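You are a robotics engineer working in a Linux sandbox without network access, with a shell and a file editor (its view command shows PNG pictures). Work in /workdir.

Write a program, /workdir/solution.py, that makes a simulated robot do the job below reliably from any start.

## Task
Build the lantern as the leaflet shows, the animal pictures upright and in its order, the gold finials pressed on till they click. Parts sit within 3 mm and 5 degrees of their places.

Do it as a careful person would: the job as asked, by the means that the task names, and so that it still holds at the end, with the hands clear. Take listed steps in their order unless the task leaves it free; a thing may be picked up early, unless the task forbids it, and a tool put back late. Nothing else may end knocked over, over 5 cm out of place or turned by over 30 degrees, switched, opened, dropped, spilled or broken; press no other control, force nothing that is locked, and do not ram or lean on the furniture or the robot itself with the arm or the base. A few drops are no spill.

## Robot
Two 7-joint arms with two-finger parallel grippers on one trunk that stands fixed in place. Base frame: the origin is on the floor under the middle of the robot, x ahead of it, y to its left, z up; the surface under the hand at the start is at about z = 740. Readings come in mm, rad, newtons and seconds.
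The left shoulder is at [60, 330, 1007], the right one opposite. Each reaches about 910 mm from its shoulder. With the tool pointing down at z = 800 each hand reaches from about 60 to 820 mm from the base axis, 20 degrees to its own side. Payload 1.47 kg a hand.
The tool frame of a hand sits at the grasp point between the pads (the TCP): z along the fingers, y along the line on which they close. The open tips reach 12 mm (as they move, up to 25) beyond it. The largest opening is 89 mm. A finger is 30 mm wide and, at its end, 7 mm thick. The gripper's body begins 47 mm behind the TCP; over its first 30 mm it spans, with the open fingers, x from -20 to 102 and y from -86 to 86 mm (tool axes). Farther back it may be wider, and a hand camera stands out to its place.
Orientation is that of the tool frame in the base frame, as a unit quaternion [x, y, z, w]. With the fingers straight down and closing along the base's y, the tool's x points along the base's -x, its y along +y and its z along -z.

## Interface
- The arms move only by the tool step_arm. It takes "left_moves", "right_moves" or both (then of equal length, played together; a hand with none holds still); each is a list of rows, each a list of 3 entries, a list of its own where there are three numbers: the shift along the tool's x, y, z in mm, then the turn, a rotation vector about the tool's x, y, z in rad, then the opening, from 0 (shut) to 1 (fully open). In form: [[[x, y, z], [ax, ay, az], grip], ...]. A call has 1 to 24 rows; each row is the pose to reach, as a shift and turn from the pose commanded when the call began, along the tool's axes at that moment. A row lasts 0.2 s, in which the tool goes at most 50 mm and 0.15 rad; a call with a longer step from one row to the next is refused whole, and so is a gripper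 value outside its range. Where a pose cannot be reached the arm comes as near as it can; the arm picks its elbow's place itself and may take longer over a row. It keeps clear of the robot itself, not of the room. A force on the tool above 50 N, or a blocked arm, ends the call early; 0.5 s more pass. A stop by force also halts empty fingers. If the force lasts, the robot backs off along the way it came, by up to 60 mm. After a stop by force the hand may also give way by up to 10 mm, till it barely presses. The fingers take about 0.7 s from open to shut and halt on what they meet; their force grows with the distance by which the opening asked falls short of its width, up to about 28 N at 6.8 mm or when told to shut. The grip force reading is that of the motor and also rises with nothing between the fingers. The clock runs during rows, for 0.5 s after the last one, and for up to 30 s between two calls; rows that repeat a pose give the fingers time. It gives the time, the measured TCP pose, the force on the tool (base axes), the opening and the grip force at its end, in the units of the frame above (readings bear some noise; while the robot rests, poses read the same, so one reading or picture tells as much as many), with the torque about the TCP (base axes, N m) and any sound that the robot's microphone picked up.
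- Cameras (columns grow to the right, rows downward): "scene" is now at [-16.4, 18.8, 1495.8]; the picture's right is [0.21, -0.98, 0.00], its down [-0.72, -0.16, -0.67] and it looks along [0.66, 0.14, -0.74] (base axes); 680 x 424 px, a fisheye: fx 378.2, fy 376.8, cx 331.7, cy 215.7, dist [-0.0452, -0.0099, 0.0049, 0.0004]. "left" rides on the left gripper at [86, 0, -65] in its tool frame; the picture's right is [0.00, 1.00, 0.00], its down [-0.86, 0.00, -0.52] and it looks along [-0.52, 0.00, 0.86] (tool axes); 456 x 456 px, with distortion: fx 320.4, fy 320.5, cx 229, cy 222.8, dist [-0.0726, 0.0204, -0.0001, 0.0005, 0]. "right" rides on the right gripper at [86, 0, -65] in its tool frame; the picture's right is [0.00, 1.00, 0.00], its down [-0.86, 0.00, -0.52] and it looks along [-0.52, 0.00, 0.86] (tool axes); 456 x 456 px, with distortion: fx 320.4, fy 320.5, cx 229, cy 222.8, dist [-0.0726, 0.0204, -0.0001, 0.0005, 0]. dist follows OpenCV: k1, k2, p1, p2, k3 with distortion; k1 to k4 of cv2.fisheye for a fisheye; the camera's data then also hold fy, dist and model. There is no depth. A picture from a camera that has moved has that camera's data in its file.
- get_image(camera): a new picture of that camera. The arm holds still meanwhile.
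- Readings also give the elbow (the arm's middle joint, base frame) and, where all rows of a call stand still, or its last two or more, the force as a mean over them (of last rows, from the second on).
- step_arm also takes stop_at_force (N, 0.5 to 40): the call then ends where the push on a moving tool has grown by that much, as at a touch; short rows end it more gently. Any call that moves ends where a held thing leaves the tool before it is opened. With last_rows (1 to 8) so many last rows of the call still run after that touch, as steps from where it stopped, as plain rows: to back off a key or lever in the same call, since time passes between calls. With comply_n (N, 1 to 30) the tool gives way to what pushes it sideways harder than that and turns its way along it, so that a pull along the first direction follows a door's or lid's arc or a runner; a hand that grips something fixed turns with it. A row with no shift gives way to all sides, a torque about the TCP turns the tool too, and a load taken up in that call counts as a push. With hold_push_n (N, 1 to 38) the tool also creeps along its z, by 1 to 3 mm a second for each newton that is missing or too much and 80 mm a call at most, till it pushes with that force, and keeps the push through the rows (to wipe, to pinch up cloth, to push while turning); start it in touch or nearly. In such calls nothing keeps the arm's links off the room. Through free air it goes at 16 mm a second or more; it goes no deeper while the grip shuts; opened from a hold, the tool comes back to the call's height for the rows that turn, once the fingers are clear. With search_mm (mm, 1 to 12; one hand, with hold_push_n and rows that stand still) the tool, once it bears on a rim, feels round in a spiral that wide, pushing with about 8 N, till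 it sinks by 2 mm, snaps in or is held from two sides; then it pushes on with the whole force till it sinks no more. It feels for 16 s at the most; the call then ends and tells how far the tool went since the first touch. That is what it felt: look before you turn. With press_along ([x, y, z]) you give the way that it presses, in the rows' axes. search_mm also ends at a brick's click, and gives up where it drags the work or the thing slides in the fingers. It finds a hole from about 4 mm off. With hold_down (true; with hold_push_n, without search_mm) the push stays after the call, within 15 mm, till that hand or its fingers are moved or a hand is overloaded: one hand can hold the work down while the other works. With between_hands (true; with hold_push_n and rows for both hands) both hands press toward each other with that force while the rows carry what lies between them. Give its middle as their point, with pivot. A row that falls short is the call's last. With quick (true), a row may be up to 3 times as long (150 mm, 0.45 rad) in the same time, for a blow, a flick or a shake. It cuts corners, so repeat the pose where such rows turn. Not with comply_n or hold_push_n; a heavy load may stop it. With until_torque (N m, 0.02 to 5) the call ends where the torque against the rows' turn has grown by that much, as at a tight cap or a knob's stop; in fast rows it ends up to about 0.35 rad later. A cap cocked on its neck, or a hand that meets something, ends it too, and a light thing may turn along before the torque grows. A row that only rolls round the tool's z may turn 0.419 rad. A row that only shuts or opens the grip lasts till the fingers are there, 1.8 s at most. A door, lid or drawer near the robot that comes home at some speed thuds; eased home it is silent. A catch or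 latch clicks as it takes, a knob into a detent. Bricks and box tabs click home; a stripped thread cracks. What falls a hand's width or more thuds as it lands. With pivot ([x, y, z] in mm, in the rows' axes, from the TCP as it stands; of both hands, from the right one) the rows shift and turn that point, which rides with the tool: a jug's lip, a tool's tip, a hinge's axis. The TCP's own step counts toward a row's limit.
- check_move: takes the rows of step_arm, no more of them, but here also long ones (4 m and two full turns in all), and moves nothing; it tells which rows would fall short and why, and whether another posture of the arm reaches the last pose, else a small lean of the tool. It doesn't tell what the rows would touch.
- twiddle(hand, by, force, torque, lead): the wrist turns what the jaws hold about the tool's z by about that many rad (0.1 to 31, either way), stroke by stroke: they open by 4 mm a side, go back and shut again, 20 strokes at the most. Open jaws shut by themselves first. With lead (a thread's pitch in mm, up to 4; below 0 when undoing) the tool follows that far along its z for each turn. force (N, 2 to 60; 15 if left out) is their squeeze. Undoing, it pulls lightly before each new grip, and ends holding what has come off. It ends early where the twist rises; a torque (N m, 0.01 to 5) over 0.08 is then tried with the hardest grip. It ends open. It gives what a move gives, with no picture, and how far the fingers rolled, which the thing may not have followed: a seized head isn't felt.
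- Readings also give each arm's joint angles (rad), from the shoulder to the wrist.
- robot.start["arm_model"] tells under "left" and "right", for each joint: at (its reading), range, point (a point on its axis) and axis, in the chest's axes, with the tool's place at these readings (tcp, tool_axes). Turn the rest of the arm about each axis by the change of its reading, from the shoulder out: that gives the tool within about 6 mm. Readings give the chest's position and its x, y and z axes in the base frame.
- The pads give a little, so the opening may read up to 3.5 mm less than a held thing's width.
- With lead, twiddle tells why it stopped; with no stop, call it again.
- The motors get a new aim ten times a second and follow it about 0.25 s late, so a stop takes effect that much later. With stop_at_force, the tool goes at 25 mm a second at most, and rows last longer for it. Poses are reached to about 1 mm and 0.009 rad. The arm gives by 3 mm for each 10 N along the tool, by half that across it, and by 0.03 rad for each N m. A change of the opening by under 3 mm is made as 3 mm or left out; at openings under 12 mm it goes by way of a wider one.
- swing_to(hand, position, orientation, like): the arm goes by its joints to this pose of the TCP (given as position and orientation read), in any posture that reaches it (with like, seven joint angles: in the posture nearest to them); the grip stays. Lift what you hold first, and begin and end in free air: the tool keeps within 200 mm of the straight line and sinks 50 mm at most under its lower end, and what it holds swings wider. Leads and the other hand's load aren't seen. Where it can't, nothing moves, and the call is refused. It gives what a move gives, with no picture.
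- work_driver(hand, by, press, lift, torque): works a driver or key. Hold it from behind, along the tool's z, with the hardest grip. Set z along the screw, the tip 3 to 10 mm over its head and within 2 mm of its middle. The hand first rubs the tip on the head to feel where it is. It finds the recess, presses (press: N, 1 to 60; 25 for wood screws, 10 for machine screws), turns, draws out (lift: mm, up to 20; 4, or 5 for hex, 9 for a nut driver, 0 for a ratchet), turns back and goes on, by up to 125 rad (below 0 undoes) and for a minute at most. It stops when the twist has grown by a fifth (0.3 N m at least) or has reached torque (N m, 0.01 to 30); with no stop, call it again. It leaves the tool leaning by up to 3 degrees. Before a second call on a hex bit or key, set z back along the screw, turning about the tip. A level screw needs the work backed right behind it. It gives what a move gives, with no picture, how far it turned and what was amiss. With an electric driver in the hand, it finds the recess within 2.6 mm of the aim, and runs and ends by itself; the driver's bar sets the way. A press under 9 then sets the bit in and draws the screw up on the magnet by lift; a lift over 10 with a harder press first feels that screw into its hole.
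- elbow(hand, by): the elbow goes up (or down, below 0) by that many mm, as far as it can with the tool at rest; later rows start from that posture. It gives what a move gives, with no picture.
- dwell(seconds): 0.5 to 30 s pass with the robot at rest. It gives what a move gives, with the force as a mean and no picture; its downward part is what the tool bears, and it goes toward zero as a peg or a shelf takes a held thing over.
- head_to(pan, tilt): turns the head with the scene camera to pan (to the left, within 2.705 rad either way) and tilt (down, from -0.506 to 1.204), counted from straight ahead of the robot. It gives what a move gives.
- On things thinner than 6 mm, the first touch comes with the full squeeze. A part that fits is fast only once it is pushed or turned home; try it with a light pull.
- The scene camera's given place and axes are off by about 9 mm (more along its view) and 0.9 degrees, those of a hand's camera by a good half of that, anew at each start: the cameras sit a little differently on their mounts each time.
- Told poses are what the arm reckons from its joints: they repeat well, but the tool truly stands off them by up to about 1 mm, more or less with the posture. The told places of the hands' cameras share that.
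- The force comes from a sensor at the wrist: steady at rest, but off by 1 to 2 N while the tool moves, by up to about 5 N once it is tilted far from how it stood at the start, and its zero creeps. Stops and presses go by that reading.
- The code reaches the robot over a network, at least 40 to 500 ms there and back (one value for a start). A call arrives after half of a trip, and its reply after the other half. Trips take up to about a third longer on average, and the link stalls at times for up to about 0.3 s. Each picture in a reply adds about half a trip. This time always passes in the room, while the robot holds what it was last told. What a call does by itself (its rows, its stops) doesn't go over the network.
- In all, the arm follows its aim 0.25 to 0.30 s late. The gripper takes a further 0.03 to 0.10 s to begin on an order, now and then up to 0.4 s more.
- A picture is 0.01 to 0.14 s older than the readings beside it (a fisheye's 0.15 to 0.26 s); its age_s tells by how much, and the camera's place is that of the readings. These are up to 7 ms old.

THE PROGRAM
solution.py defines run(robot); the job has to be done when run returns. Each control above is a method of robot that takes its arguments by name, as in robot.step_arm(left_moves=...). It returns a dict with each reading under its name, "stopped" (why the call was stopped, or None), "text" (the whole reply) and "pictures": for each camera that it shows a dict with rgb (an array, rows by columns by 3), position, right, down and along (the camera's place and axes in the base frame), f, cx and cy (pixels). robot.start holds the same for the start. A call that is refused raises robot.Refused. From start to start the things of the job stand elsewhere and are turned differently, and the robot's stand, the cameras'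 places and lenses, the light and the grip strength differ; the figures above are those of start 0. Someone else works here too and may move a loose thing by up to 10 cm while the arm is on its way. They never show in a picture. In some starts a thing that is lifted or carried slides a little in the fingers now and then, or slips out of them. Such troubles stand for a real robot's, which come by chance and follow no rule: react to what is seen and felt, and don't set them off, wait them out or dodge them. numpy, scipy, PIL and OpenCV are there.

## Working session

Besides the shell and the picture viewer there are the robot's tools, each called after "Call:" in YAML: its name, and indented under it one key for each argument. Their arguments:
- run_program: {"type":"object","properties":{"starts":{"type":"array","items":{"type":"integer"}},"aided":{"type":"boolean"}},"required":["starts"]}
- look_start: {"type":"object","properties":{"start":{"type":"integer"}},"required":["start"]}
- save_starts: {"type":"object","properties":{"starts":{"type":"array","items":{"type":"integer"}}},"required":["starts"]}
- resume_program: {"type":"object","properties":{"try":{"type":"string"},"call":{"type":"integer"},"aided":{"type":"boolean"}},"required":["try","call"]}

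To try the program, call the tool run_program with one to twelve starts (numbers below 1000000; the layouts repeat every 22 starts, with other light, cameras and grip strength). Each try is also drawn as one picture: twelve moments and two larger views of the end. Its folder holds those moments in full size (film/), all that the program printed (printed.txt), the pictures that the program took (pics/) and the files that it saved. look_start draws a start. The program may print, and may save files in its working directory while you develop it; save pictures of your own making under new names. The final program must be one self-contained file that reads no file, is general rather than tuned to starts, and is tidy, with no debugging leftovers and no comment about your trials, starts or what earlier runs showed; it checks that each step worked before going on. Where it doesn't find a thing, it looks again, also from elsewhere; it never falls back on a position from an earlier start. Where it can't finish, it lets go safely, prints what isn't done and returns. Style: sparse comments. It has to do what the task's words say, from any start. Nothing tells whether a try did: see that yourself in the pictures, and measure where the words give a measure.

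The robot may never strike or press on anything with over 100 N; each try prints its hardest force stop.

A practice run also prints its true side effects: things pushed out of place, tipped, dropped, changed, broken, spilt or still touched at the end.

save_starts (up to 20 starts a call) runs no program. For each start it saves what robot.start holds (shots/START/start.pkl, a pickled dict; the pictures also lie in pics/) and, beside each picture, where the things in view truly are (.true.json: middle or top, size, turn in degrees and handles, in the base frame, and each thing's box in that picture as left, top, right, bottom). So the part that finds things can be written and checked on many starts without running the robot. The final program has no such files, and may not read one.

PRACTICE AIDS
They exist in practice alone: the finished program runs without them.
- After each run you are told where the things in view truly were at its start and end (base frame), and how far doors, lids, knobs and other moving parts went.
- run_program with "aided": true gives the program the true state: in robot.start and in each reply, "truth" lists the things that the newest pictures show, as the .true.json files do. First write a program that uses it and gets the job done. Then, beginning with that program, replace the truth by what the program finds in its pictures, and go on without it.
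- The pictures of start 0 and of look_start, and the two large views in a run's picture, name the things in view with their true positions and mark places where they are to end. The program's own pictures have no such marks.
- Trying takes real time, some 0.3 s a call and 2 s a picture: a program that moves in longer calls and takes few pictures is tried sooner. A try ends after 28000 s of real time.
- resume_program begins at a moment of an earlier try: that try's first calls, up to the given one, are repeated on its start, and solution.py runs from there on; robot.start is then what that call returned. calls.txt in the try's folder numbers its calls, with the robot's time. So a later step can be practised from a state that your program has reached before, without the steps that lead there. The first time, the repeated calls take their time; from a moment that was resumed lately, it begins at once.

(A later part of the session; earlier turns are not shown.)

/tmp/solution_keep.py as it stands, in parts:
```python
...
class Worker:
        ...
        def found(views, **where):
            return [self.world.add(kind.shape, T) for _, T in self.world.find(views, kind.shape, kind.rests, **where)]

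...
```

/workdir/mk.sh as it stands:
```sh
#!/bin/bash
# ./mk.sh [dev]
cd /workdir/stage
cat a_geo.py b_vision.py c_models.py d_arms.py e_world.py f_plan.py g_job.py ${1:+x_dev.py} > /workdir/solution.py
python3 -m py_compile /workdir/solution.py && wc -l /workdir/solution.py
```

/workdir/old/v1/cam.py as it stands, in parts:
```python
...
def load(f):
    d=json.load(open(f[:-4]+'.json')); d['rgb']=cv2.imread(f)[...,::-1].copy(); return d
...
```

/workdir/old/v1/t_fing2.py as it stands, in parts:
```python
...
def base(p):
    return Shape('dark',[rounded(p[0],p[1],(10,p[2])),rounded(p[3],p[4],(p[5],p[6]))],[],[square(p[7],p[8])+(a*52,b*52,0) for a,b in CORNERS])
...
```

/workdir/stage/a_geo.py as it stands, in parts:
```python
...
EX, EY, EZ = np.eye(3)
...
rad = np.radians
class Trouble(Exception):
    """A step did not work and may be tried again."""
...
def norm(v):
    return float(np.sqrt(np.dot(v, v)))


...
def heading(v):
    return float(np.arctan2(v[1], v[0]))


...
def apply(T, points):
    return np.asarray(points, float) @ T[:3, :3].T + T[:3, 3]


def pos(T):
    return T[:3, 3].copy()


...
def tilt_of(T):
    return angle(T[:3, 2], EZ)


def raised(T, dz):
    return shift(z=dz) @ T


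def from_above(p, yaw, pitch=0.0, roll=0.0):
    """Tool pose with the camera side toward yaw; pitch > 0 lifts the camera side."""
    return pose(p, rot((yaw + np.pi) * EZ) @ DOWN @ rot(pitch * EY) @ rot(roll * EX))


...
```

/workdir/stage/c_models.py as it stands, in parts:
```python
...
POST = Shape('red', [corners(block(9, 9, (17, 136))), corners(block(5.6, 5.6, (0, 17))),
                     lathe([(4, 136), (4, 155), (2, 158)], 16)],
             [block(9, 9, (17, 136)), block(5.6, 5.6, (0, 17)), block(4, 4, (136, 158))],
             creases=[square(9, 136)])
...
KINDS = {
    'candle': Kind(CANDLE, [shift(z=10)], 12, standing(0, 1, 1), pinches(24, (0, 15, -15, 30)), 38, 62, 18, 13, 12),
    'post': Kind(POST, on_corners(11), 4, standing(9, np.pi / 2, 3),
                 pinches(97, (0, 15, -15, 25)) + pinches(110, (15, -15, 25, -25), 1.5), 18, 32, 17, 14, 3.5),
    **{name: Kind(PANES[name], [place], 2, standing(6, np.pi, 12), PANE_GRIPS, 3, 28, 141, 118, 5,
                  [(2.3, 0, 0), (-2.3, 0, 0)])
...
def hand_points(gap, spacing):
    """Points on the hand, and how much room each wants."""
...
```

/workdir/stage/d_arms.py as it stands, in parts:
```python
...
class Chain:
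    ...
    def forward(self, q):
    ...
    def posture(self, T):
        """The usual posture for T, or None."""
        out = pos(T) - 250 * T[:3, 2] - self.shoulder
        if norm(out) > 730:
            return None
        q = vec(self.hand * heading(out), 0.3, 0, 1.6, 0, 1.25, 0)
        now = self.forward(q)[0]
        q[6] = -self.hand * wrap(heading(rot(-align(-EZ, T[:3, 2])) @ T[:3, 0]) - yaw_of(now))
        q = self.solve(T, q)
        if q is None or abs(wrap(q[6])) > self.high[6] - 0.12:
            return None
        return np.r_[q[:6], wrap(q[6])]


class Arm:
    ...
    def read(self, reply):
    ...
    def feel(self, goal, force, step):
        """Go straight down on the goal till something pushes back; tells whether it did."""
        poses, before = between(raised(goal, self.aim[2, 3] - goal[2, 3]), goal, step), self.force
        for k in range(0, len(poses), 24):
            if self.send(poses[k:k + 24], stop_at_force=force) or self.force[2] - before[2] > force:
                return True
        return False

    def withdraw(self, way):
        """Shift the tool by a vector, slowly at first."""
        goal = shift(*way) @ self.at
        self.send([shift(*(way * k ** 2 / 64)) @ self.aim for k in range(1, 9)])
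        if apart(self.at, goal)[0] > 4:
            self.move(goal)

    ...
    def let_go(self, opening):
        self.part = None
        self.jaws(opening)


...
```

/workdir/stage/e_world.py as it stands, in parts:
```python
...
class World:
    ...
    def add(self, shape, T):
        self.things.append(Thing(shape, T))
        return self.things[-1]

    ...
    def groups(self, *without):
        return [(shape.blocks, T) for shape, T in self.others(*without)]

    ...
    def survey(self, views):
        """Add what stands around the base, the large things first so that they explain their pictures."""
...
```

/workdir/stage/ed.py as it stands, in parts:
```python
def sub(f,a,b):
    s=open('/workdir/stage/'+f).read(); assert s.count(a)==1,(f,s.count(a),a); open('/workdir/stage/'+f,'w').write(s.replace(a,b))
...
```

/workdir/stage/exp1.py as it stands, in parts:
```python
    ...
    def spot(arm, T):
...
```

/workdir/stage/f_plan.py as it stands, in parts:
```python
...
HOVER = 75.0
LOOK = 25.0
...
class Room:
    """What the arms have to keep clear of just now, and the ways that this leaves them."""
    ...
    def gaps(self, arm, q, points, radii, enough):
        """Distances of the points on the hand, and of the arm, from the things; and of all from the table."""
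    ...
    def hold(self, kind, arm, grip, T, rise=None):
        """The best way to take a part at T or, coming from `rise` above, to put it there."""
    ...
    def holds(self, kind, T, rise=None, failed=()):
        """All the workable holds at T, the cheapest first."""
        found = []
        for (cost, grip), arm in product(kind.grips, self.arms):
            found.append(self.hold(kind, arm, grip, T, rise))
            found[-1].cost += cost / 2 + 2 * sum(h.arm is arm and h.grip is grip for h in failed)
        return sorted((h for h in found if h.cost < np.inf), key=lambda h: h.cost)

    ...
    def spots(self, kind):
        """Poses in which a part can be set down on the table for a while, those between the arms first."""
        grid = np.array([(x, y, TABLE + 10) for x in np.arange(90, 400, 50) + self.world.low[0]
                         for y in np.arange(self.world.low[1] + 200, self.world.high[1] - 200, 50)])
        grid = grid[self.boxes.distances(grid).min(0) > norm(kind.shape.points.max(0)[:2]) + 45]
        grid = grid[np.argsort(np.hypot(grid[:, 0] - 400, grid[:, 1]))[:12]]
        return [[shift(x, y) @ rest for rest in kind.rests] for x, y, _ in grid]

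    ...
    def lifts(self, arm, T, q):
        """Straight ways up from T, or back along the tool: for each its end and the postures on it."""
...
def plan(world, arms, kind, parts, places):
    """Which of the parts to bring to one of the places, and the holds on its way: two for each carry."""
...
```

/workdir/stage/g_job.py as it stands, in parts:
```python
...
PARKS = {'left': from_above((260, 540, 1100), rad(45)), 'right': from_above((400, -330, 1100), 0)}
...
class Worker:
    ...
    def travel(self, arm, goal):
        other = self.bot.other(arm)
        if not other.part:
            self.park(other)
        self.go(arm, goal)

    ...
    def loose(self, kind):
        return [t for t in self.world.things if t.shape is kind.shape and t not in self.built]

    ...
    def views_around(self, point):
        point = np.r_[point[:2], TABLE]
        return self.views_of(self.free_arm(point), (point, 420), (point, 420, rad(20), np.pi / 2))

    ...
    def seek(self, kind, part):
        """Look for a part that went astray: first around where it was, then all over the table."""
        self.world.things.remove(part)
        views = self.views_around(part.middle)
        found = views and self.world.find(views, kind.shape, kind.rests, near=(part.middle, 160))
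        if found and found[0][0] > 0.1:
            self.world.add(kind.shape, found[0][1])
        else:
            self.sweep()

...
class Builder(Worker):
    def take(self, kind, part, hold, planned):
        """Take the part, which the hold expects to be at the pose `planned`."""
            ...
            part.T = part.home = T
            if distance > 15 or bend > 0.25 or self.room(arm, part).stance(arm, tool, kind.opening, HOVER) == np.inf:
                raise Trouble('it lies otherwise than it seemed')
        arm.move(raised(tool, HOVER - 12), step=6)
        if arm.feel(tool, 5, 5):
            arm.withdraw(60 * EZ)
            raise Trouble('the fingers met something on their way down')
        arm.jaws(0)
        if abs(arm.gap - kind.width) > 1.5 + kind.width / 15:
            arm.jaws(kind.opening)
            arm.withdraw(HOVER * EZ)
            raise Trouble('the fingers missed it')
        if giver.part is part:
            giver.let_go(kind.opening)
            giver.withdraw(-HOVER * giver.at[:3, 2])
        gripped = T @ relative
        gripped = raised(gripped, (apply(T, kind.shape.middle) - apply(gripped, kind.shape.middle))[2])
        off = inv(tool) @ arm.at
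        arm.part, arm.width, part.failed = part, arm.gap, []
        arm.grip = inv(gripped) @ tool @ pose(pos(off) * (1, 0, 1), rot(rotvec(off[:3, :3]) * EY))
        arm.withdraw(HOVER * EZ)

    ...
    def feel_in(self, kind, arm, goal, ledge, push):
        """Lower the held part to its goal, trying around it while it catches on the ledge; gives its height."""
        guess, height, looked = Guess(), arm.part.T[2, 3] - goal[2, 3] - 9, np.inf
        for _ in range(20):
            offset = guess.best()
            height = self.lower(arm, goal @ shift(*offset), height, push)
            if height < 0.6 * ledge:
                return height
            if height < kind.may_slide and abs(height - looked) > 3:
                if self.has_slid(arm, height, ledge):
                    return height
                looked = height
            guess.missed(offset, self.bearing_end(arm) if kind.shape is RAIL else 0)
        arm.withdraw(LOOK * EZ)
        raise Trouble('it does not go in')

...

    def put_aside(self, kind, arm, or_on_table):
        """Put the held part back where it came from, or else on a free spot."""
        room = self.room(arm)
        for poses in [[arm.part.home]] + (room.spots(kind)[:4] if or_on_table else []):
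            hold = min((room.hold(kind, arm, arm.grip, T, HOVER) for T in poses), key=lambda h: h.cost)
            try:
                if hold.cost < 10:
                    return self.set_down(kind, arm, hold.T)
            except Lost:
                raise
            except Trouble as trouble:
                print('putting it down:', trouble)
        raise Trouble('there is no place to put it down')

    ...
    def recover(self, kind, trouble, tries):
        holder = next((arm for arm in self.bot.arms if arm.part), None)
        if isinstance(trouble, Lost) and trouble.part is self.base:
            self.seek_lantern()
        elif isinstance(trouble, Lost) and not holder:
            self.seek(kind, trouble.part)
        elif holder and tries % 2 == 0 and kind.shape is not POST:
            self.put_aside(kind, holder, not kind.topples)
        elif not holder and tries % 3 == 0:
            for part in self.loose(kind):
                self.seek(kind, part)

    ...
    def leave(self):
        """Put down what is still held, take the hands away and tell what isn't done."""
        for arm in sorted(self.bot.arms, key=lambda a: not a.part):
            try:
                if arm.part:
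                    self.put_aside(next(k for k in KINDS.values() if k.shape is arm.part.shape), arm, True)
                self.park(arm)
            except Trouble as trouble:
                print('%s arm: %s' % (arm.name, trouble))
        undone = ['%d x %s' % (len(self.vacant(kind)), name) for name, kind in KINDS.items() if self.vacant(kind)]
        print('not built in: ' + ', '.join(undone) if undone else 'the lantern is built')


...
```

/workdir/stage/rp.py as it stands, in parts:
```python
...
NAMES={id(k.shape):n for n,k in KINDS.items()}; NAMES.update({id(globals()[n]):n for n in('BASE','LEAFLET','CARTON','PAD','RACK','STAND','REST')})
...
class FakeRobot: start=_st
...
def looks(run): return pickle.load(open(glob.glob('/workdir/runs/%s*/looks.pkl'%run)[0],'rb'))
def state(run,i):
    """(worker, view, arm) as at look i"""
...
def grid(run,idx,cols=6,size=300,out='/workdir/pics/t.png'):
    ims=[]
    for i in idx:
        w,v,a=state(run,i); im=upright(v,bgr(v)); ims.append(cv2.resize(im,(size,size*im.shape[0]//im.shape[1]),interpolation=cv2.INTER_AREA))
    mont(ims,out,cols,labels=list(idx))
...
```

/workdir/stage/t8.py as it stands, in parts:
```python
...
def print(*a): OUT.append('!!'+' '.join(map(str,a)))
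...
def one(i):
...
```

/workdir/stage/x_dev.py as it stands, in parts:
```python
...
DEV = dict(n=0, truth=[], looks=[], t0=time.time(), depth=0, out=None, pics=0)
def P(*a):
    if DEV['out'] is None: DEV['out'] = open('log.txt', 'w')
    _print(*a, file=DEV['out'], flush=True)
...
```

Call:
run_program:
  starts: [0]
  aided: true

```text
start 0: the program ran to its end; ended at 66 s after 231 calls; force stops 0; side effects: none; picture: runs/034_start0/film.png
truly, at the start (base frame, mm): electric candle middle [666.0, 199.0, 778.0], turned 113.0 degrees; grooved post middle [693.0, 441.0, 828.0], turned -85.0 degrees; grooved post middle [698.0, 391.0, 828.0], turned -85.0 degrees; grooved post middle [702.0, 341.0, 828.0], turned -85.0 degrees; grooved post middle [707.0, 292.0, 828.0], turned -85.0 degrees; rabbit pane middle [625.0, 685.0, 794.0], turned -79.0 degrees; fret rail middle [475.0, -93.0, 751.0], turned 3.0 degrees; dog pane middle [648.0, 567.0, 794.0], turned -79.0 degrees; fret rail middle [477.0, -202.0, 751.0], turned 171.0 degrees; cat pane middle [605.0, -45.0, 794.0], turned -93.0 degrees; fret rail middle [617.0, -308.0, 751.0], turned 125.0 degrees; bear pane middle [599.0, -165.0, 794.0], turned -93.0 degrees; fret rail middle [493.0, -8.0, 751.0], turned 175.0 degrees; top frame middle [483.0, 436.0, 761.0], turned -99.0 degrees; lantern roof middle [396.0, 673.0, 770.0], turned 4.0 degrees; gold finial middle [413.0, 271.0, 749.0], turned -57.0 degrees
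truly, at the end (base frame, mm): electric candle middle [666.0, 199.0, 778.0], turned 113.0 degrees; grooved post middle [693.0, 441.0, 828.0], turned -85.0 degrees; grooved post middle [698.0, 391.0, 828.0], turned -85.0 degrees; grooved post middle [702.0, 341.0, 828.0], turned -85.0 degrees; grooved post middle [707.0, 292.0, 828.0], turned -85.0 degrees; rabbit pane middle [625.0, 685.0, 794.0], turned -79.0 degrees; fret rail middle [475.0, -93.0, 751.0], turned 3.0 degrees; dog pane middle [648.0, 567.0, 794.0], turned -79.0 degrees; fret rail middle [477.0, -202.0, 751.0], turned 171.0 degrees; cat pane middle [605.0, -45.0, 794.0], turned -93.0 degrees; fret rail middle [617.0, -308.0, 751.0], turned 125.0 degrees; bear pane middle [599.0, -165.0, 794.0], turned -93.0 degrees; fret rail middle [493.0, -8.0, 751.0], turned 175.0 degrees; top frame middle [483.0, 436.0, 761.0], turned -99.0 degrees; lantern roof middle [396.0, 673.0, 770.0], turned 4.0 degrees; gold finial middle [413.0, 271.0, 749.0], turned -57.0 degrees
every row is in reach
left hand would fall short: row 3 (row 3: the arm would meet the other arm; short by 41.0 mm and 0.07 rad; no clear posture reaches the last pose from here; it does with the tool turned by [-0.524, -0.035, 0.0] rad about the base axes)
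left hand would fall short: row 3 (row 3: the arm would meet the robot's body; short by 11.0 mm and 0.017 rad; no clear posture reaches the last pose from here; it does with the tool turned by [-0.262, -0.052, 0.0] rad about the base axes)
left 780 0 330:92(q1 -0.05) 400:92(q1 0.14) 470:92(q1 0.31) 540:80(q1 0.49) 610:76(q1 0.69) 680:76(q1 0.95)
left 930 0 330:92(q1 -0.44) 400:92(q1 -0.19) 470:82(q1 0.04) 540:76(q1 0.26) 610:74(q1 0.51) 680:54(q1 0.84)
left hand would fall short: row 3 (row 3: the arm would meet the robot's body; short by 75.0 mm and 0.122 rad; no clear posture reaches the last pose from here)
left 780 30 330:92(q1 0.03) 400:92(q1 0.16) 470:92(q1 0.28) 540:92(q1 0.41) 610:78(q1 0.56) 680:76(q1 0.72)
left 780 -30 330:92(q1 0.29) 400:82(q1 0.47) 470:80(q1 0.67) 540:78(q1 0.92) 610:- 680:-
right 780 0 330:92(q1 -0.06) 400:92(q1 0.14) 470:92(q1 0.31) 540:76(q1 0.49) 610:74(q1 0.69) 680:76(q1 0.95)
right 930 0 330:92(q1 -0.44) 400:92(q1 -0.19) 470:78(q1 0.04) 540:72(q1 0.26) 610:70(q1 0.51) 680:76(q1 0.84)
right 780 30 330:92(q1 0.03) 400:92(q1 0.16) 470:92(q1 0.28) 540:92(q1 0.41) 610:78(q1 0.56) 680:76(q1 0.72)
right 780 -30 330:92(q1 0.29) 400:78(q1 0.47) 470:76(q1 0.67) 540:76(q1 0.92) 610:- 680:-
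```

```bash
cd /workdir/stage; cat > t14.py <<'EOF'
from rp import *
K=KINDS['finial']
for run,i,xy,gi in (('033_start2204',74,(403,220),2),('033_start2205',76,(336,156),5),('033_start2205',76,(336,156),2)):
    w,v,a=state(run,i); part=min(w.loose(K),key=lambda p:norm(pos(p.T)[:2]-xy)); arm=w.bot.arms[1]
    h=Room(w.world,w.bot.arms,w.world.groups(part)).hold(K,arm,K.grips[gi][1],part.T)
    T=raised(h.tool,HOVER); q=arm.chain.posture(T); j=arm.chain.forward(q)[1]
    print(run,pos(T),T[:3,2].round(2).tolist(),T[:3,0].round(2).tolist(),'q',q.round(2).tolist(),'elbow',j[3],'wrist',j[4],j[6])
L=w.bot.arms[0]; q=L.chain.posture(PARKS['left']); print(q.round(2).tolist(),L.chain.forward(q)[1][2:])
for hd,r,z in ((76,540,780),(72,540,930),(74,610,780),(70,610,930),(78,470,930),(92,470,780)):
    T=from_above((60+r*np.cos(rad(hd)),-330+r*np.sin(rad(hd)),z),rad(hd)); q=arm.chain.posture(T); j=arm.chain.forward(q)[1]; print(hd,r,z,j[3],j[4],j[6])
print(arm.chain.low.round(2).tolist(),arm.chain.high.round(2).tolist())
EOF
python3 t14.py
```

```text
033_start2204 [381. 233. 842.] [0.74, -0.45, -0.5] [0.43, -0.26, 0.87] q [1.41, 1.08, -0.09, 0.99, -0.88, 1.56, 2.15] elbow [ 108.8  -51.  1097.8] wrist [ 183.   278.5 1001.4] [270.1 300.2 917. ]
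033_start2205 [315.7 174.7 842. ] [0.62, -0.6, -0.5] [0.36, -0.35, 0.87] q [1.48, 0.97, -0.08, 1.17, -0.74, 1.71, 2.35] elbow [  89.9  -60.9 1130.2] wrist [ 143.5  265.3 1011.8] [222.2 264.6 917. ]
033_start2205 [317.5 172.9 842. ] [0.62, -0.6, -0.5] [0.36, -0.35, 0.87] q [1.47, 0.96, -0.08, 1.18, -0.74, 1.7, 2.35] elbow [  90.7  -61.8 1132. ] wrist [ 145.4  263.6 1011.9] [224.  262.9 917. ]
[-0.81, -0.63, -0.0, 2.22, -0.0, 1.55, -0.02] [[ -58.6  205.1 1244.2]
 [ -29.4  236.  1275. ]
 [ 207.6  484.9 1346.8]
 [ 207.6  484.9 1346.8]
 [ 260.   540.  1249.8]]
76 540 780 [ 104.8 -150.6 1240.1] [ 172.3  120.1 1026.8] [190.6 193.9 929.8]
72 540 930 [  99.3 -209.2 1276. ] [ 203.4  111.2 1176.8] [ 226.8  183.5 1079.7]
74 610 780 [ 122.8 -111.2 1198.5] [ 207.2  183.3 1026.8] [228.1 256.3 929.8]
70 610 930 [ 124.3 -153.4 1237.6] [ 242.6  171.7 1176.8] [ 268.6  243.1 1079.8]
78 470 930 [  73.4 -267.2 1297.6] [ 141.9   55.4 1176.8] [ 157.7  129.7 1079.8]
92 470 780 [  55.1 -190.  1269.5] [  46.3   63.7 1026.7] [ 43.6 139.6 929.7]
[-3.05, -2.02, -3.05, -0.05, -3.05, -1.66, -3.05] [3.05, 2.06, 3.05, 3.16, 3.05, 3.11, 3.05]
```

```bash
cd /workdir; n=$(grep -n "frame: it went" runs/033_start2205/log.txt | cut -d: -f1); sed -n "$((n-6)),$((n+40))p" runs/033_start2205/log.txt | grep -v "swing\|step_ . [2348] " | cut -c1-130; cd stage; python3 - <<'EOF'
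from rp import *
L=looks('033_start2205'); k=[i for i,e in enumerate(L) if not any(n=='frame' for n,T,p in e['things']) and i>30]
print(k); grid('033_start2205',[k[0]-1,k[0],k[1],k[-1]+1],4,320)
EOF
```

```text
 FIT locate frame 0.75 512 moved [-0.3  0.   0. ] deg [ 0.   0.  -0.4] swell 0.00 
   416 step_ l 13 5 t800 [586.1 231.4 781.8] F [ 0.8 -0.1 -0.2] g 52.1  
   417 step_ l 1  t801 [585.9 231.4 782. ] F [ 1.1 -0.4  0.1] g 30.0  
!! frame: it went astray
   420 step_ l 1  t808 [586.  231.8 987.6] F [ 0.9 -0.3 -0.3] g 88.8  
 look 64 left call 423
 look 65 left call 426
 find frame [('0.42', 583, 213)]
PLAN frame [583. 213.] -> [540.  50.] ['l1:0.3', 'l1:0.0'] 0s call 426 real 1008
   428 step_ l 1  t821 [628.5 190.  857.1] F [ 1.2 -0.1 -0.1] g 52.1  
 look 66 left call 430
 FIT locate frame 0.71 273 moved [-1.2 -0.  -0.1] deg [0.  0.  0.8] swell -0.25 
 FIT locate frame 0.54 440 moved [0.6 0.3 0. ] deg [ 0.   0.  -0.4] swell 0.00 
   432 step_ l 13 5 t828 [629.6 191.6 781.4] F [ 0.4 -0.1  0. ] g 52.1  
   433 step_ l 1  t829 [629.4 191.6 782.2] F [0.5 0.1 0.3] g 30.0  
 look 67 left call 439
 LANTERN 0.77 205 [-0.2 -0.1 -0.3] 0.22 deg swell -0.11 -> [539.7  49.6] 0.14
   441 step_ l 24 8 t847 [540.3  -1.5 924.9] F [ 1.1 -0.5 -0.9] g 30.0  
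   442 step_ l 17 8 t850 [540.3  -2.  917.7] F [0.8 0.1 0.2] g 30.0 STOP 
 LOWER frame from 38 short 4.7 off [-0.1 -0.6]
   443 step_ l 7 12 t852 [541.5  -2.8 917.7] F [ 0.4 -0.2  0.4] g 30.0 STOP 
   444 step_ l 1  t853 [540.3  -2.1 917.5] F [ 0.7  0.  -0.1] g 41.3  
 look 68 left call 447
 LANTERN 0.78 519 [ 0.5 -0.2  0.4] -0.26 deg swell -0.01 -> [540.1  49.4] -0.12
 FIT shows frame 0.80 543 moved [ 0.1 -0.   0.2] deg [ 0.1  0.1 -0. ] swell -0.03 
   448 step_ l 1  t858 [540.   -1.7 992.3] F [ 0.6 -0.2  0.1] g 0.0  
   451 step_ l 16 3 t865 [541.4 100.1 921. ] F [ 0.  -0.3  0. ] g 0.0 STOP 
   452 step_ l 24 10 t867 [541.6 100.2 921. ] F [ 0.8 -0.4  0.2] g 0.0 STOP 
   454 step_ l 6 3 t870 [540.6 100.6 921. ] F [ 0.  -0.1  0.5] g 0.0 STOP 
 PRESS frame left height -1.0 clicks 0
[64, 65]
```

View /workdir/pics/t.png

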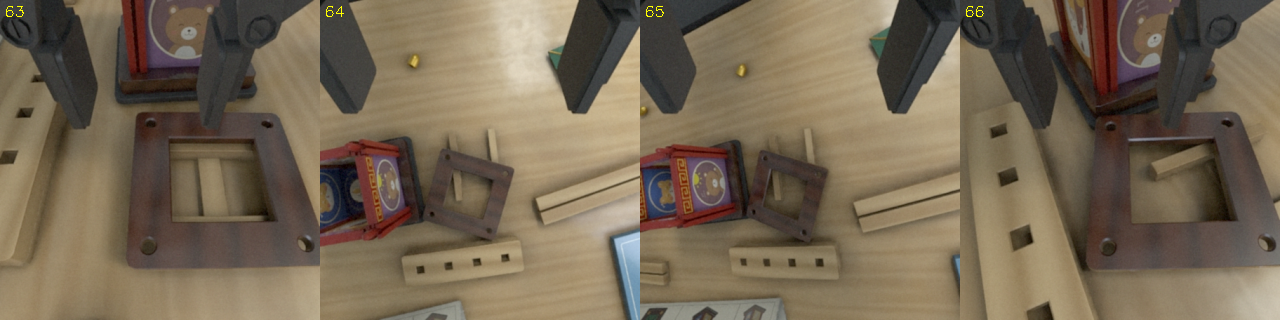

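```bash
cd /workdir; grep "^   41[5-9] " runs/033_start2205/log.txt | cut -c1-200; grep -h -B3 -A12 "rail: it went" runs/033_start2204/log.txt | grep -v swing | cut -c1-190;  grep -h -B4 "candle: it went" runs/033_start2206/log.txt | cut -c1-190; grep -h "find candle" runs/033_start2206/log.txt; grep -h -B4 -A3 "bear: it lies" runs/033_start2208/log.txt | cut -c1-150
```

```text
   415 step_ l 3  t797 [586.7 231.7 844.6] F [ 0.5 -0.1 -0.1] g 52.1  
   416 step_ l 13 5 t800 [586.1 231.4 781.8] F [ 0.8 -0.1 -0.2] g 52.1  
   417 step_ l 1  t801 [585.9 231.4 782. ] F [ 1.1 -0.4  0.1] g 30.0  
   418 step_ l 8  t803 [585.9 231.8 857.2] F [ 0.8 -0.2 -0.9] g 30.0  
   419 step_ l 4  t806 [586.1 231.7 987.9] F [ 0.8 -0.3 -0.1] g 0.0 stopped in row 4 (left hand): the held thing left the tool; the commanded pose is now the measured one heard: thud | stopped in row 
   362 step_ l 1  t661 [710.5 176.2 767.9] F [ 0.3  0.4 -0.5] g 12.0  
   363 step_ l 8  t664 [710.8 175.9 843.5] F [ 0.3  0.5 -0.5] g 12.0  
!! rail: it went astray
   365 step_ l 1  t669 [670.1 183.6 928.4] F [ 0.5  0.8 -0.4] g 88.8  
 look 61 left call 368
 look 62 left call 371
 find rail [('0.46', 673, 181)]
PLAN rail [518. -16.] -> [592. 200.] ['l0:0.0', 'l0:0.0'] 1s call 371 real 804
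   373 step_ l 2  t682 [518.3 -16.2 842.8] F [ 0.3  0.7 -0.3] g 88.8  
   374 step_ l 1  t683 [517.9 -16.6 843.7] F [ 0.2  0.7 -0.2] g 29.5  
 look 63 left call 376
 FIT locate rail 0.96 171 moved [ 0.3  0.4 -0. ] deg [ 0.   0.  -0.1] swell -0.51 
   66 step_ r 1  t148 [615.9  10.3 863.8] F [-0.1  0.   0.1] g 61.9  
 look 18 right call 68
 FIT locate candle 0.01 2 moved [ 0.9 -0.9 -0. ] deg [ 0.  0. -0.] swell -0.00 
 FIT locate candle 0.25 41 moved [-0.4 -0.5 -0. ] deg [0.  0.  0.1] swell 0.00 
!! candle: it went astray
 find candle [('0.53', 616, 11)]
 find candle [('0.68', 622, -69)]
   271 swing l 0  t476 [ 610.1 -154.5  913.7] F [ 0.1 -0.6 -0.1] g 28.0  
 look 50 left call 273
 FIT locate bear 0.93 190 moved [ 2.7  0.3 -0.1] deg [-0.1 -0.   0.1] swell -0.29 
 FIT locate bear 0.73 269 moved [0.  0.1 0. ] deg [-0. -0.  0.] swell -0.01 
!! bear: it lies otherwise than it seemed
PLAN bear [ 615. -146.] -> [540. 202.] ['l7:4.7', 'l7:0.0'] 1s call 273 real 599
   274 swing l 0  t482 [ 564.7 -145.4  914.8] F [ 0.4 -0.7 -0.1] g 28.0  
 look 51 left call 276
```

```bash
cd /workdir/stage
cat > /tmp/e3.py <<'EOF'
from ed import *
sub('d_arms.py','''        """The usual posture for T, or None."""
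        out = pos(T) - 250 * T[:3, 2] - self.shoulder
        if norm(out) > 730:
''','''        """The usual posture for T; None if that is too far out, or too far across toward the other shoulder."""
        out = pos(T) - 250 * T[:3, 2] - self.shoulder
        if norm(out) > 730 or -np.sign(self.shoulder[1]) * heading(out) > 1.2:
''')
sub('f_plan.py',"found[-1].cost += cost / 2 + 2 * sum(h.arm is arm and h.grip is grip for h in failed)",
"found[-1].cost += cost / 2 + sum(0.7 + 2 * (h.grip is grip) for h in failed if h.arm is arm)")
sub('g_job.py',"""            self.world.add(kind.shape, found[0][1])
""","""            again = self.world.add(kind.shape, found[0][1])
            again.failed = part.failed if norm(again.middle - part.middle) < 20 else []
""")
sub('g_job.py',"""        if abs(arm.gap - kind.width) > 1.5 + kind.width / 15:
""","""        wedged = tilt_of(relative) > 0.1 and 1.5 < arm.gap - kind.width < 8
        if abs(arm.gap - kind.width) > 1.5 + kind.width / 15 and not wedged:
""")
sub('g_job.py',"        gripped = T @ relative\n","        gripped = T if wedged else T @ relative\n")
sub('g_job.py',"""        arm.withdraw(HOVER * EZ)

    def lower(""","""        arm.withdraw(HOVER * EZ)
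        if wedged:
            self.put_aside(kind, arm, self.room(arm).spots(kind))
            raise Trouble('it had to be fetched out to get a straight grip')

    def lower(""")
sub('g_job.py','''    def put_aside(self, kind, arm, or_on_table):
        """Put the held part back where it came from, or else on a free spot."""
        room = self.room(arm)
        for poses in [[arm.part.home]] + (room.spots(kind)[:4] if or_on_table else []):
''','''    def put_aside(self, kind, arm, spots):
        """Put the held part down on the first of the spots where that works; a spot is a list of poses."""
        room = self.room(arm)
        for poses in spots[:5]:
''')
sub('g_job.py',"self.put_aside(kind, holder, not kind.topples)","self.put_aside(kind, holder, [[holder.part.home]] + ([] if kind.topples else self.room(holder).spots(kind)))")
sub('g_job.py',"""                    self.put_aside(next(k for k in KINDS.values() if k.shape is arm.part.shape), arm, True)
""","""                    kind = next(k for k in KINDS.values() if k.shape is arm.part.shape)
                    self.put_aside(kind, arm, [[arm.part.home]] + self.room(arm).spots(kind))
""")
sub('g_job.py',"""            if height < 0.6 * ledge:
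                return height
""","""            # Deep in the socket's chamfer a firmer push takes a post in; elsewhere it would tilt it in the fingers.
            if kind.shape is POST and 0.6 * ledge < height < ledge + 1.3:
                arm.feel(raised(arm.at, -height - 10), 8, 1.3)
                height = arm.part.T[2, 3] - goal[2, 3]
            if height < 0.6 * ledge:
                return height
""")
EOF
PYTHONPATH=. python3 /tmp/e3.py
cat > exp4.py <<'EOF'


def _run(robot):
    s = Builder(robot)
    s.survey()
    posts, panes = s.loose(KINDS['post']), [(n, s.loose(KINDS[n])[0]) for n in ('rabbit', 'dog')]
    jobs = [('post', p) for p in posts] if abs(s.base.T[1, 3] - 100) > 20 else panes
    drops = 0
    for k in range(20):
        name, part = jobs[k % len(jobs)]
        kind = KINDS[name]
        try:
            _, holds = plan(s.world, s.bot.arms, kind, [part], [s.base.T @ kind.places[0]])
            arm = holds[0].arm
            s.take(kind, part, holds[0], part.T)
            s.travel(arm, raised(holds[1].T, kind.entry + LOOK) @ arm.grip)
            s.travel(arm, raised(part.home, 45) @ arm.grip)
            h = s.feel_in(kind, arm, part.home, 14, 3.5)
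            arm.let_go(kind.release); part.T = part.home; arm.withdraw(HOVER * EZ)
            P('CARRY', k, name, 'height %.1f' % h)
        except Trouble as t:
            where = part.middle
            s.views_around(part.middle)
            print(k, name, t, 'at', where, 'home', apply(part.home, kind.shape.middle), [(x['centre']) for x in DEV['truth'] if name in x['name'] and 'rack' not in x['name']])
            jobs.remove((name, part)); drops += 1
            if drops > 1 or any(a.part for a in s.bot.arms):
                break
EOF
cat a_geo.py b_vision.py c_models.py d_arms.py e_world.py f_plan.py g_job.py x_dev.py exp4.py > ../solution.py; timeout 560 python3 t8.py 0 1 2 3 4 5 9 14 15 16
```

```text
0 (539,198) 83s fin l1:0>l5:2|fin l4:1>r2:4|fin l9:7>l5:2
1 (540,100) 83s fin l5:6|fin l0:0>l5:2
2 (540,200) 72s bea l5:6|fin l0:1>l5:2|fin r4:1>r2:4|fin l1:4>l5:2
3 (540,99) 94s fin r5:6|fin r0:0>l5:2|fin l3:1>r2:4|fin l8:2>l5:2
4 (539,200) 99s bea r9:2>l2:1|fin l5:6|fin l0:0>r2:4|fin l0:0>l5:2
5 (540,49) 134s fin r5:6|fin r0:0>l5:2|fin l0:0>r5:2|!!finial: no free way for the right arm|!!FAIL no free way for the right arm|!!right arm: no free way for the right arm|!!not built in: 1 x finial, 1 x roof
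9 (590,149) 76s cat l9:2>r9:0>l2:1|bea r9:6>l2:1|fin r5:5|fin r0:0>l2:4|fin l9:1>l5:2
14 (590,149) 103s cat l9:2>r9:0>l2:1|bea r9:2>l2:1|rai l2:5|fin l0:0>l2:4|fin l0:0>r2:4
15 (590,99) 91s cat r5:6|bea r5:6|rai r2:7|fin r0:0>l2:4|fin l0:0>r2:4|fin l3:3>l5:2|fin r7:5>l5:2
16 (539,99) 82s rai r2:7|fin r0:0>l5:2|fin r3:1>r2:4|fin r9:1>l5:2
```

Call:
run_program:
  starts: [1036,2204,2205,103]
  aided: true

```text
start 1036: the program ran to its end; ended at 1076 s after 489 calls; force stops 0; side effects: none; picture: runs/035_start1036/film.png
truly, at the start (base frame, mm): electric candle middle [532.0, -170.0, 778.0], turned -104.0 degrees; grooved post middle [674.0, 440.0, 828.0], turned -76.0 degrees; grooved post middle [687.0, 392.0, 828.0], turned -76.0 degrees; grooved post middle [699.0, 343.0, 828.0], turned -76.0 degrees; grooved post middle [711.0, 295.0, 828.0], turned -76.0 degrees; rabbit pane middle [620.0, 714.0, 794.0], turned -77.0 degrees; fret rail middle [383.0, -38.0, 751.0], turned 113.0 degrees; dog pane middle [648.0, 597.0, 794.0], turned -77.0 degrees; fret rail middle [354.0, -155.0, 751.0], turned -93.0 degrees; cat pane middle [628.0, -46.0, 794.0], turned -78.0 degrees; fret rail middle [520.0, 14.0, 751.0], turned 178.0 degrees; bear pane middle [652.0, -164.0, 794.0], turned -78.0 degrees; fret rail middle [737.0, 73.0, 751.0], turned -86.0 degrees; top frame middle [548.0, 392.0, 761.0], turned -87.0 degrees; lantern roof middle [457.0, 577.0, 770.0], turned 60.0 degrees; gold finial middle [748.0, -110.0, 749.0], turned -165.0 degrees
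truly, at the end (base frame, mm): electric candle middle [532.0, -170.0, 778.0], turned -104.0 degrees; grooved post middle [675.0, 441.0, 828.0], turned -75.0 degrees; grooved post middle [687.0, 392.0, 828.0], turned -74.0 degrees; grooved post middle [701.0, 343.0, 828.0], turned 104.0 degrees; grooved post middle [714.0, 295.0, 828.0], turned 105.0 degrees; rabbit pane middle [620.0, 714.0, 794.0], turned -77.0 degrees; fret rail middle [383.0, -38.0, 751.0], turned 113.0 degrees; dog pane middle [648.0, 597.0, 794.0], turned -77.0 degrees; fret rail middle [354.0, -155.0, 751.0], turned -93.0 degrees; cat pane middle [628.0, -46.0, 794.0], turned -78.0 degrees; fret rail middle [520.0, 14.0, 751.0], turned 178.0 degrees; bear pane middle [652.0, -164.0, 794.0], turned -78.0 degrees; fret rail middle [737.0, 73.0, 751.0], turned -86.0 degrees; top frame middle [548.0, 392.0, 761.0], turned -87.0 degrees; lantern roof middle [457.0, 577.0, 770.0], turned 60.0 degrees; post holder middle [694.0, 368.0, 753.0], turned -75.0 degrees
10 post it went astray at [687.3 392.1 902.6] home [686.6 391.8 827.9] [[675.0, 441.0, 828.0], [687.0, 392.0, 828.0], [700.0, 344.0, 828.0], [714.0, 296.0, 828.0]]

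start 2204: the program ran to its end; ended at 1177 s after 586 calls; force stops 0; side effects: none; picture: runs/035_start2204/film.png
truly, at the start (base frame, mm): electric candle middle [613.0, 51.0, 778.0], turned 92.0 degrees; grooved post middle [685.0, 442.0, 828.0], turned -90.0 degrees; grooved post middle [685.0, 392.0, 828.0], turned -90.0 degrees; grooved post middle [686.0, 342.0, 828.0], turned -90.0 degrees; grooved post middle [686.0, 292.0, 828.0], turned -90.0 degrees; rabbit pane middle [643.0, 670.0, 794.0], turned -90.0 degrees; fret rail middle [711.0, 176.0, 751.0], turned -35.0 degrees; dog pane middle [643.0, 550.0, 794.0], turned -90.0 degrees; fret rail middle [352.0, -140.0, 751.0], turned 83.0 degrees; cat pane middle [658.0, -83.0, 794.0], turned -85.0 degrees; fret rail middle [448.0, 8.0, 751.0], turned 107.0 degrees; bear pane middle [669.0, -202.0, 794.0], turned -85.0 degrees; fret rail middle [518.0, -16.0, 751.0], turned -110.0 degrees; top frame middle [513.0, 432.0, 761.0], turned -82.0 degrees; lantern roof middle [479.0, 588.0, 770.0], turned 60.0 degrees; gold finial middle [535.0, -124.0, 749.0], turned 42.0 degrees
truly, at the end (base frame, mm): electric candle middle [613.0, 51.0, 778.0], turned 92.0 degrees; grooved post middle [686.0, 443.0, 828.0], turned -92.0 degrees; grooved post middle [685.0, 393.0, 828.0], turned -92.0 degrees; grooved post middle [628.0, 307.0, 819.0], turned -124.0 degrees; grooved post middle [686.0, 292.0, 828.0], turned -89.0 degrees; fret rail middle [711.0, 176.0, 751.0], turned -35.0 degrees; dog pane middle [643.0, 550.0, 794.0], turned -90.0 degrees; fret rail middle [352.0, -140.0, 751.0], turned 83.0 degrees; cat pane middle [658.0, -83.0, 794.0], turned -85.0 degrees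; fret rail middle [448.0, 8.0, 751.0], turned 107.0 degrees; bear pane middle [669.0, -202.0, 794.0], turned -85.0 degrees; fret rail middle [518.0, -16.0, 751.0], turned -110.0 degrees; top frame middle [513.0, 432.0, 761.0], turned -82.0 degrees; lantern roof middle [479.0, 588.0, 770.0], turned 60.0 degrees; gold finial middle [535.0, -124.0, 749.0], turned 42.0 degrees; gold finial middle [338.0, 65.0, 749.0], turned 170.0 degrees
1 post it went astray at [ 623.8  314.4 1031.5] home [685.2 341.9 828. ] [[685.0, 442.0, 828.0], [685.0, 392.0, 828.0], [628.0, 307.0, 819.0], [686.0, 293.0, 828.0]]

start 2205: the program ran to its end; ended at 939 s after 489 calls; force stops 0; side effects: none; picture: runs/035_start2205/film.png
truly, at the start (base frame, mm): electric candle middle [701.0, 12.0, 778.0], turned 86.0 degrees; grooved post middle [705.0, 256.0, 828.0], turned -93.0 degrees; grooved post middle [703.0, 206.0, 828.0], turned -93.0 degrees; grooved post middle [700.0, 156.0, 828.0], turned -93.0 degrees; grooved post middle [698.0, 106.0, 828.0], turned -93.0 degrees; rabbit pane middle [615.0, 505.0, 794.0], turned -83.0 degrees; fret rail middle [292.0, -293.0, 751.0], turned -124.0 degrees; dog pane middle [630.0, 386.0, 794.0], turned -83.0 degrees; fret rail middle [581.0, -96.0, 751.0], turned -69.0 degrees; cat pane middle [718.0, -185.0, 794.0], turned -94.0 degrees; fret rail middle [386.0, 7.0, 751.0], turned 109.0 degrees; bear pane middle [710.0, -305.0, 794.0], turned -94.0 degrees; fret rail middle [520.0, -183.0, 751.0], turned -154.0 degrees; top frame middle [535.0, 236.0, 761.0], turned -94.0 degrees; lantern roof middle [389.0, 457.0, 770.0], turned -167.0 degrees; gold finial middle [326.0, 163.0, 749.0], turned -36.0 degrees
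truly, at the end (base frame, mm): electric candle middle [701.0, 12.0, 778.0], turned 86.0 degrees; grooved post middle [707.0, 255.0, 828.0], turned -93.0 degrees; grooved post middle [704.0, 206.0, 828.0], turned -93.0 degrees; grooved post middle [701.0, 155.0, 828.0], turned -95.0 degrees; grooved post middle [698.0, 105.0, 828.0], turned -90.0 degrees; rabbit pane middle [615.0, 505.0, 794.0], turned -83.0 degrees; fret rail middle [292.0, -293.0, 751.0], turned -124.0 degrees; dog pane middle [630.0, 386.0, 794.0], turned -83.0 degrees; fret rail middle [581.0, -96.0, 751.0], turned -69.0 degrees; cat pane middle [718.0, -185.0, 794.0], turned -94.0 degrees; fret rail middle [386.0, 7.0, 751.0], turned 109.0 degrees; bear pane middle [710.0, -305.0, 794.0], turned -94.0 degrees; fret rail middle [520.0, -183.0, 751.0], turned -154.0 degrees; top frame middle [535.0, 236.0, 761.0], turned -94.0 degrees; lantern roof middle [389.0, 457.0, 770.0], turned -167.0 degrees; gold finial middle [326.0, 163.0, 749.0], turned -36.0 degrees

start 103: the program ran to its end; ended at 884 s after 430 calls; force stops 0; side effects: none; picture: runs/035_start103/film.png
truly, at the start (base frame, mm): electric candle middle [649.0, -290.0, 778.0], turned -116.0 degrees; grooved post middle [730.0, 309.0, 828.0], turned -92.0 degrees; grooved post middle [729.0, 259.0, 828.0], turned -92.0 degrees; grooved post middle [727.0, 209.0, 828.0], turned -92.0 degrees; grooved post middle [726.0, 159.0, 828.0], turned -92.0 degrees; rabbit pane middle [677.0, 559.0, 794.0], turned -83.0 degrees; fret rail middle [787.0, -174.0, 751.0], turned -86.0 degrees; dog pane middle [691.0, 439.0, 794.0], turned -83.0 degrees; fret rail middle [523.0, -125.0, 751.0], turned -115.0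 degrees; cat pane middle [727.0, -128.0, 794.0], turned -89.0 degrees; fret rail middle [426.0, 50.0, 751.0], turned -135.0 degrees; bear pane middle [729.0, -248.0, 794.0], turned -89.0 degrees; fret rail middle [584.0, -211.0, 751.0], turned -90.0 degrees; top frame middle [469.0, 276.0, 761.0], turned -87.0 degrees; lantern roof middle [563.0, 433.0, 770.0], turned -103.0 degrees; gold finial middle [620.0, -346.0, 749.0], turned -161.0 degrees
truly, at the end (base frame, mm): electric candle middle [649.0, -290.0, 778.0], turned -116.0 degrees; grooved post middle [730.0, 309.0, 828.0], turned -92.0 degrees; grooved post middle [729.0, 259.0, 828.0], turned -92.0 degrees; grooved post middle [727.0, 209.0, 828.0], turned -92.0 degrees; grooved post middle [726.0, 159.0, 828.0], turned -92.0 degrees; rabbit pane middle [690.0, 560.0, 794.0], turned -86.0 degrees; fret rail middle [787.0, -174.0, 751.0], turned -86.0 degrees; dog pane middle [649.0, 353.0, 753.0], turned -10.0 degrees; fret rail middle [523.0, -125.0, 751.0], turned -115.0 degrees; cat pane middle [727.0, -128.0, 794.0], turned -89.0 degrees; fret rail middle [426.0, 50.0, 751.0], turned -135.0 degrees; bear pane middle [729.0, -248.0, 794.0], turned -89.0 degrees; fret rail middle [584.0, -211.0, 751.0], turned -90.0 degrees; top frame middle [469.0, 276.0, 761.0], turned -87.0 degrees; lantern roof middle [563.0, 433.0, 770.0], turned -103.0 degrees; gold finial middle [569.0, 253.0, 749.0], turned 37.0 degrees
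8 rabbit it went astray at [679.5 559.5 870.5] home [679.  559.4 794.9] [[683.0, 560.0, 794.0]]
15 dog it went astray at [ 640.6  310.6 1020.5] home [693.9 453.9 794. ] [[649.0, 353.0, 753.0]]
```

```bash
cd /workdir
./mk.sh dev; cd stage; cat > t15.py <<'EOF'
exec(open('/workdir/stage/t8.py').read().split("if __name__")[0])
_route=Room.route
def route(s,arm,goal,load):
    try: return _route(s,arm,goal,load)
    except Trouble:
        pickle.dump(dict(things=[(NAMES[id(t.shape)],t.T) for t in s.world.things],groups=s.groups,low=s.world.low,q=arm.q,aim=arm.aim,opening=arm.opening,goal=goal,load=load,name=arm.name),open('/tmp/route.pkl','wb')); raise SystemExit
Room.route=route
one(5)
EOF
python3 t15.py; cat > t16.py <<'EOF'
from rp import *
d=pickle.load(open('/tmp/route.pkl','rb')); s=Builder(FakeRobot()); s.world.low=d['low']; arm=s.bot.arms[d['name']=='right']
arm.q,arm.aim,arm.at,arm.opening=d['q'],d['aim'],d['aim'],d['opening']; r=Room(s.world,s.bot.arms,d['groups'])
pts,ra=hand_points(round(arm.opening),20); pts=np.vstack([pts,d['load']]); ra=np.r_[ra,np.zeros(len(d['load']))]
cl=lambda q:round(min(r.gaps(arm,q,pts,ra,30)[0].min(),r.gaps(arm,q,pts,ra,30)[1]))
print(pos(arm.aim),arm.aim[:3,2],arm.q,cl(arm.q),'goal',pos(d['goal']),d['goal'][:3,2],arm.chain.posture(d['goal']),cl(arm.chain.posture(d['goal'])),d['low'])
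for T,q in ((arm.aim,arm.q),(d['goal'],arm.chain.posture(d['goal']))):
    print([(pos(top).round().tolist(),min(cl(x) for x in ps)) for top,ps in r.lifts(arm,T,q)])
print([cl(q) for q in np.linspace(arm.q,arm.chain.posture(d['goal']),14)])
EOF
python3 t16.py
```

```text
1857 /workdir/solution.py
[352.2 -15.9 842. ] [ 0.4  0.8 -0.5] [ 2.4 -2.  -1.6  2.8  0.5 -1.4 -2.2] 23 goal [604.7 -15.  961.5] [-0.4  0.4 -0.9] [0.3 0.8 0.  0.9 0.4 1.6 1.1] 25 [ 176. -592.]
[([352.0, -16.0, 842.0], 23), ([352.0, -16.0, 902.0], 23), ([340.0, -29.0, 902.0], 23), ([328.0, -42.0, 902.0], 23), ([335.0, -46.0, 902.0], 23), ([326.0, -45.0, 972.0], 23), ([315.0, -81.0, 972.0], 23), ([311.0, -60.0, 1042.0], 23), ([294.0, -116.0, 1042.0], 23)]
[([605.0, -15.0, 962.0], 25), ([605.0, -15.0, 1022.0], 25), ([589.0, -24.0, 1022.0], 25), ([574.0, -33.0, 1022.0], 25), ([571.0, -35.0, 1092.0], 25), ([537.0, -54.0, 1092.0], 25), ([501.0, -75.0, 1162.0], 25)]
[23, -16, -54, -72, -66, -39, 8, 30, 30, 30, 30, 30, 30, 25]
```

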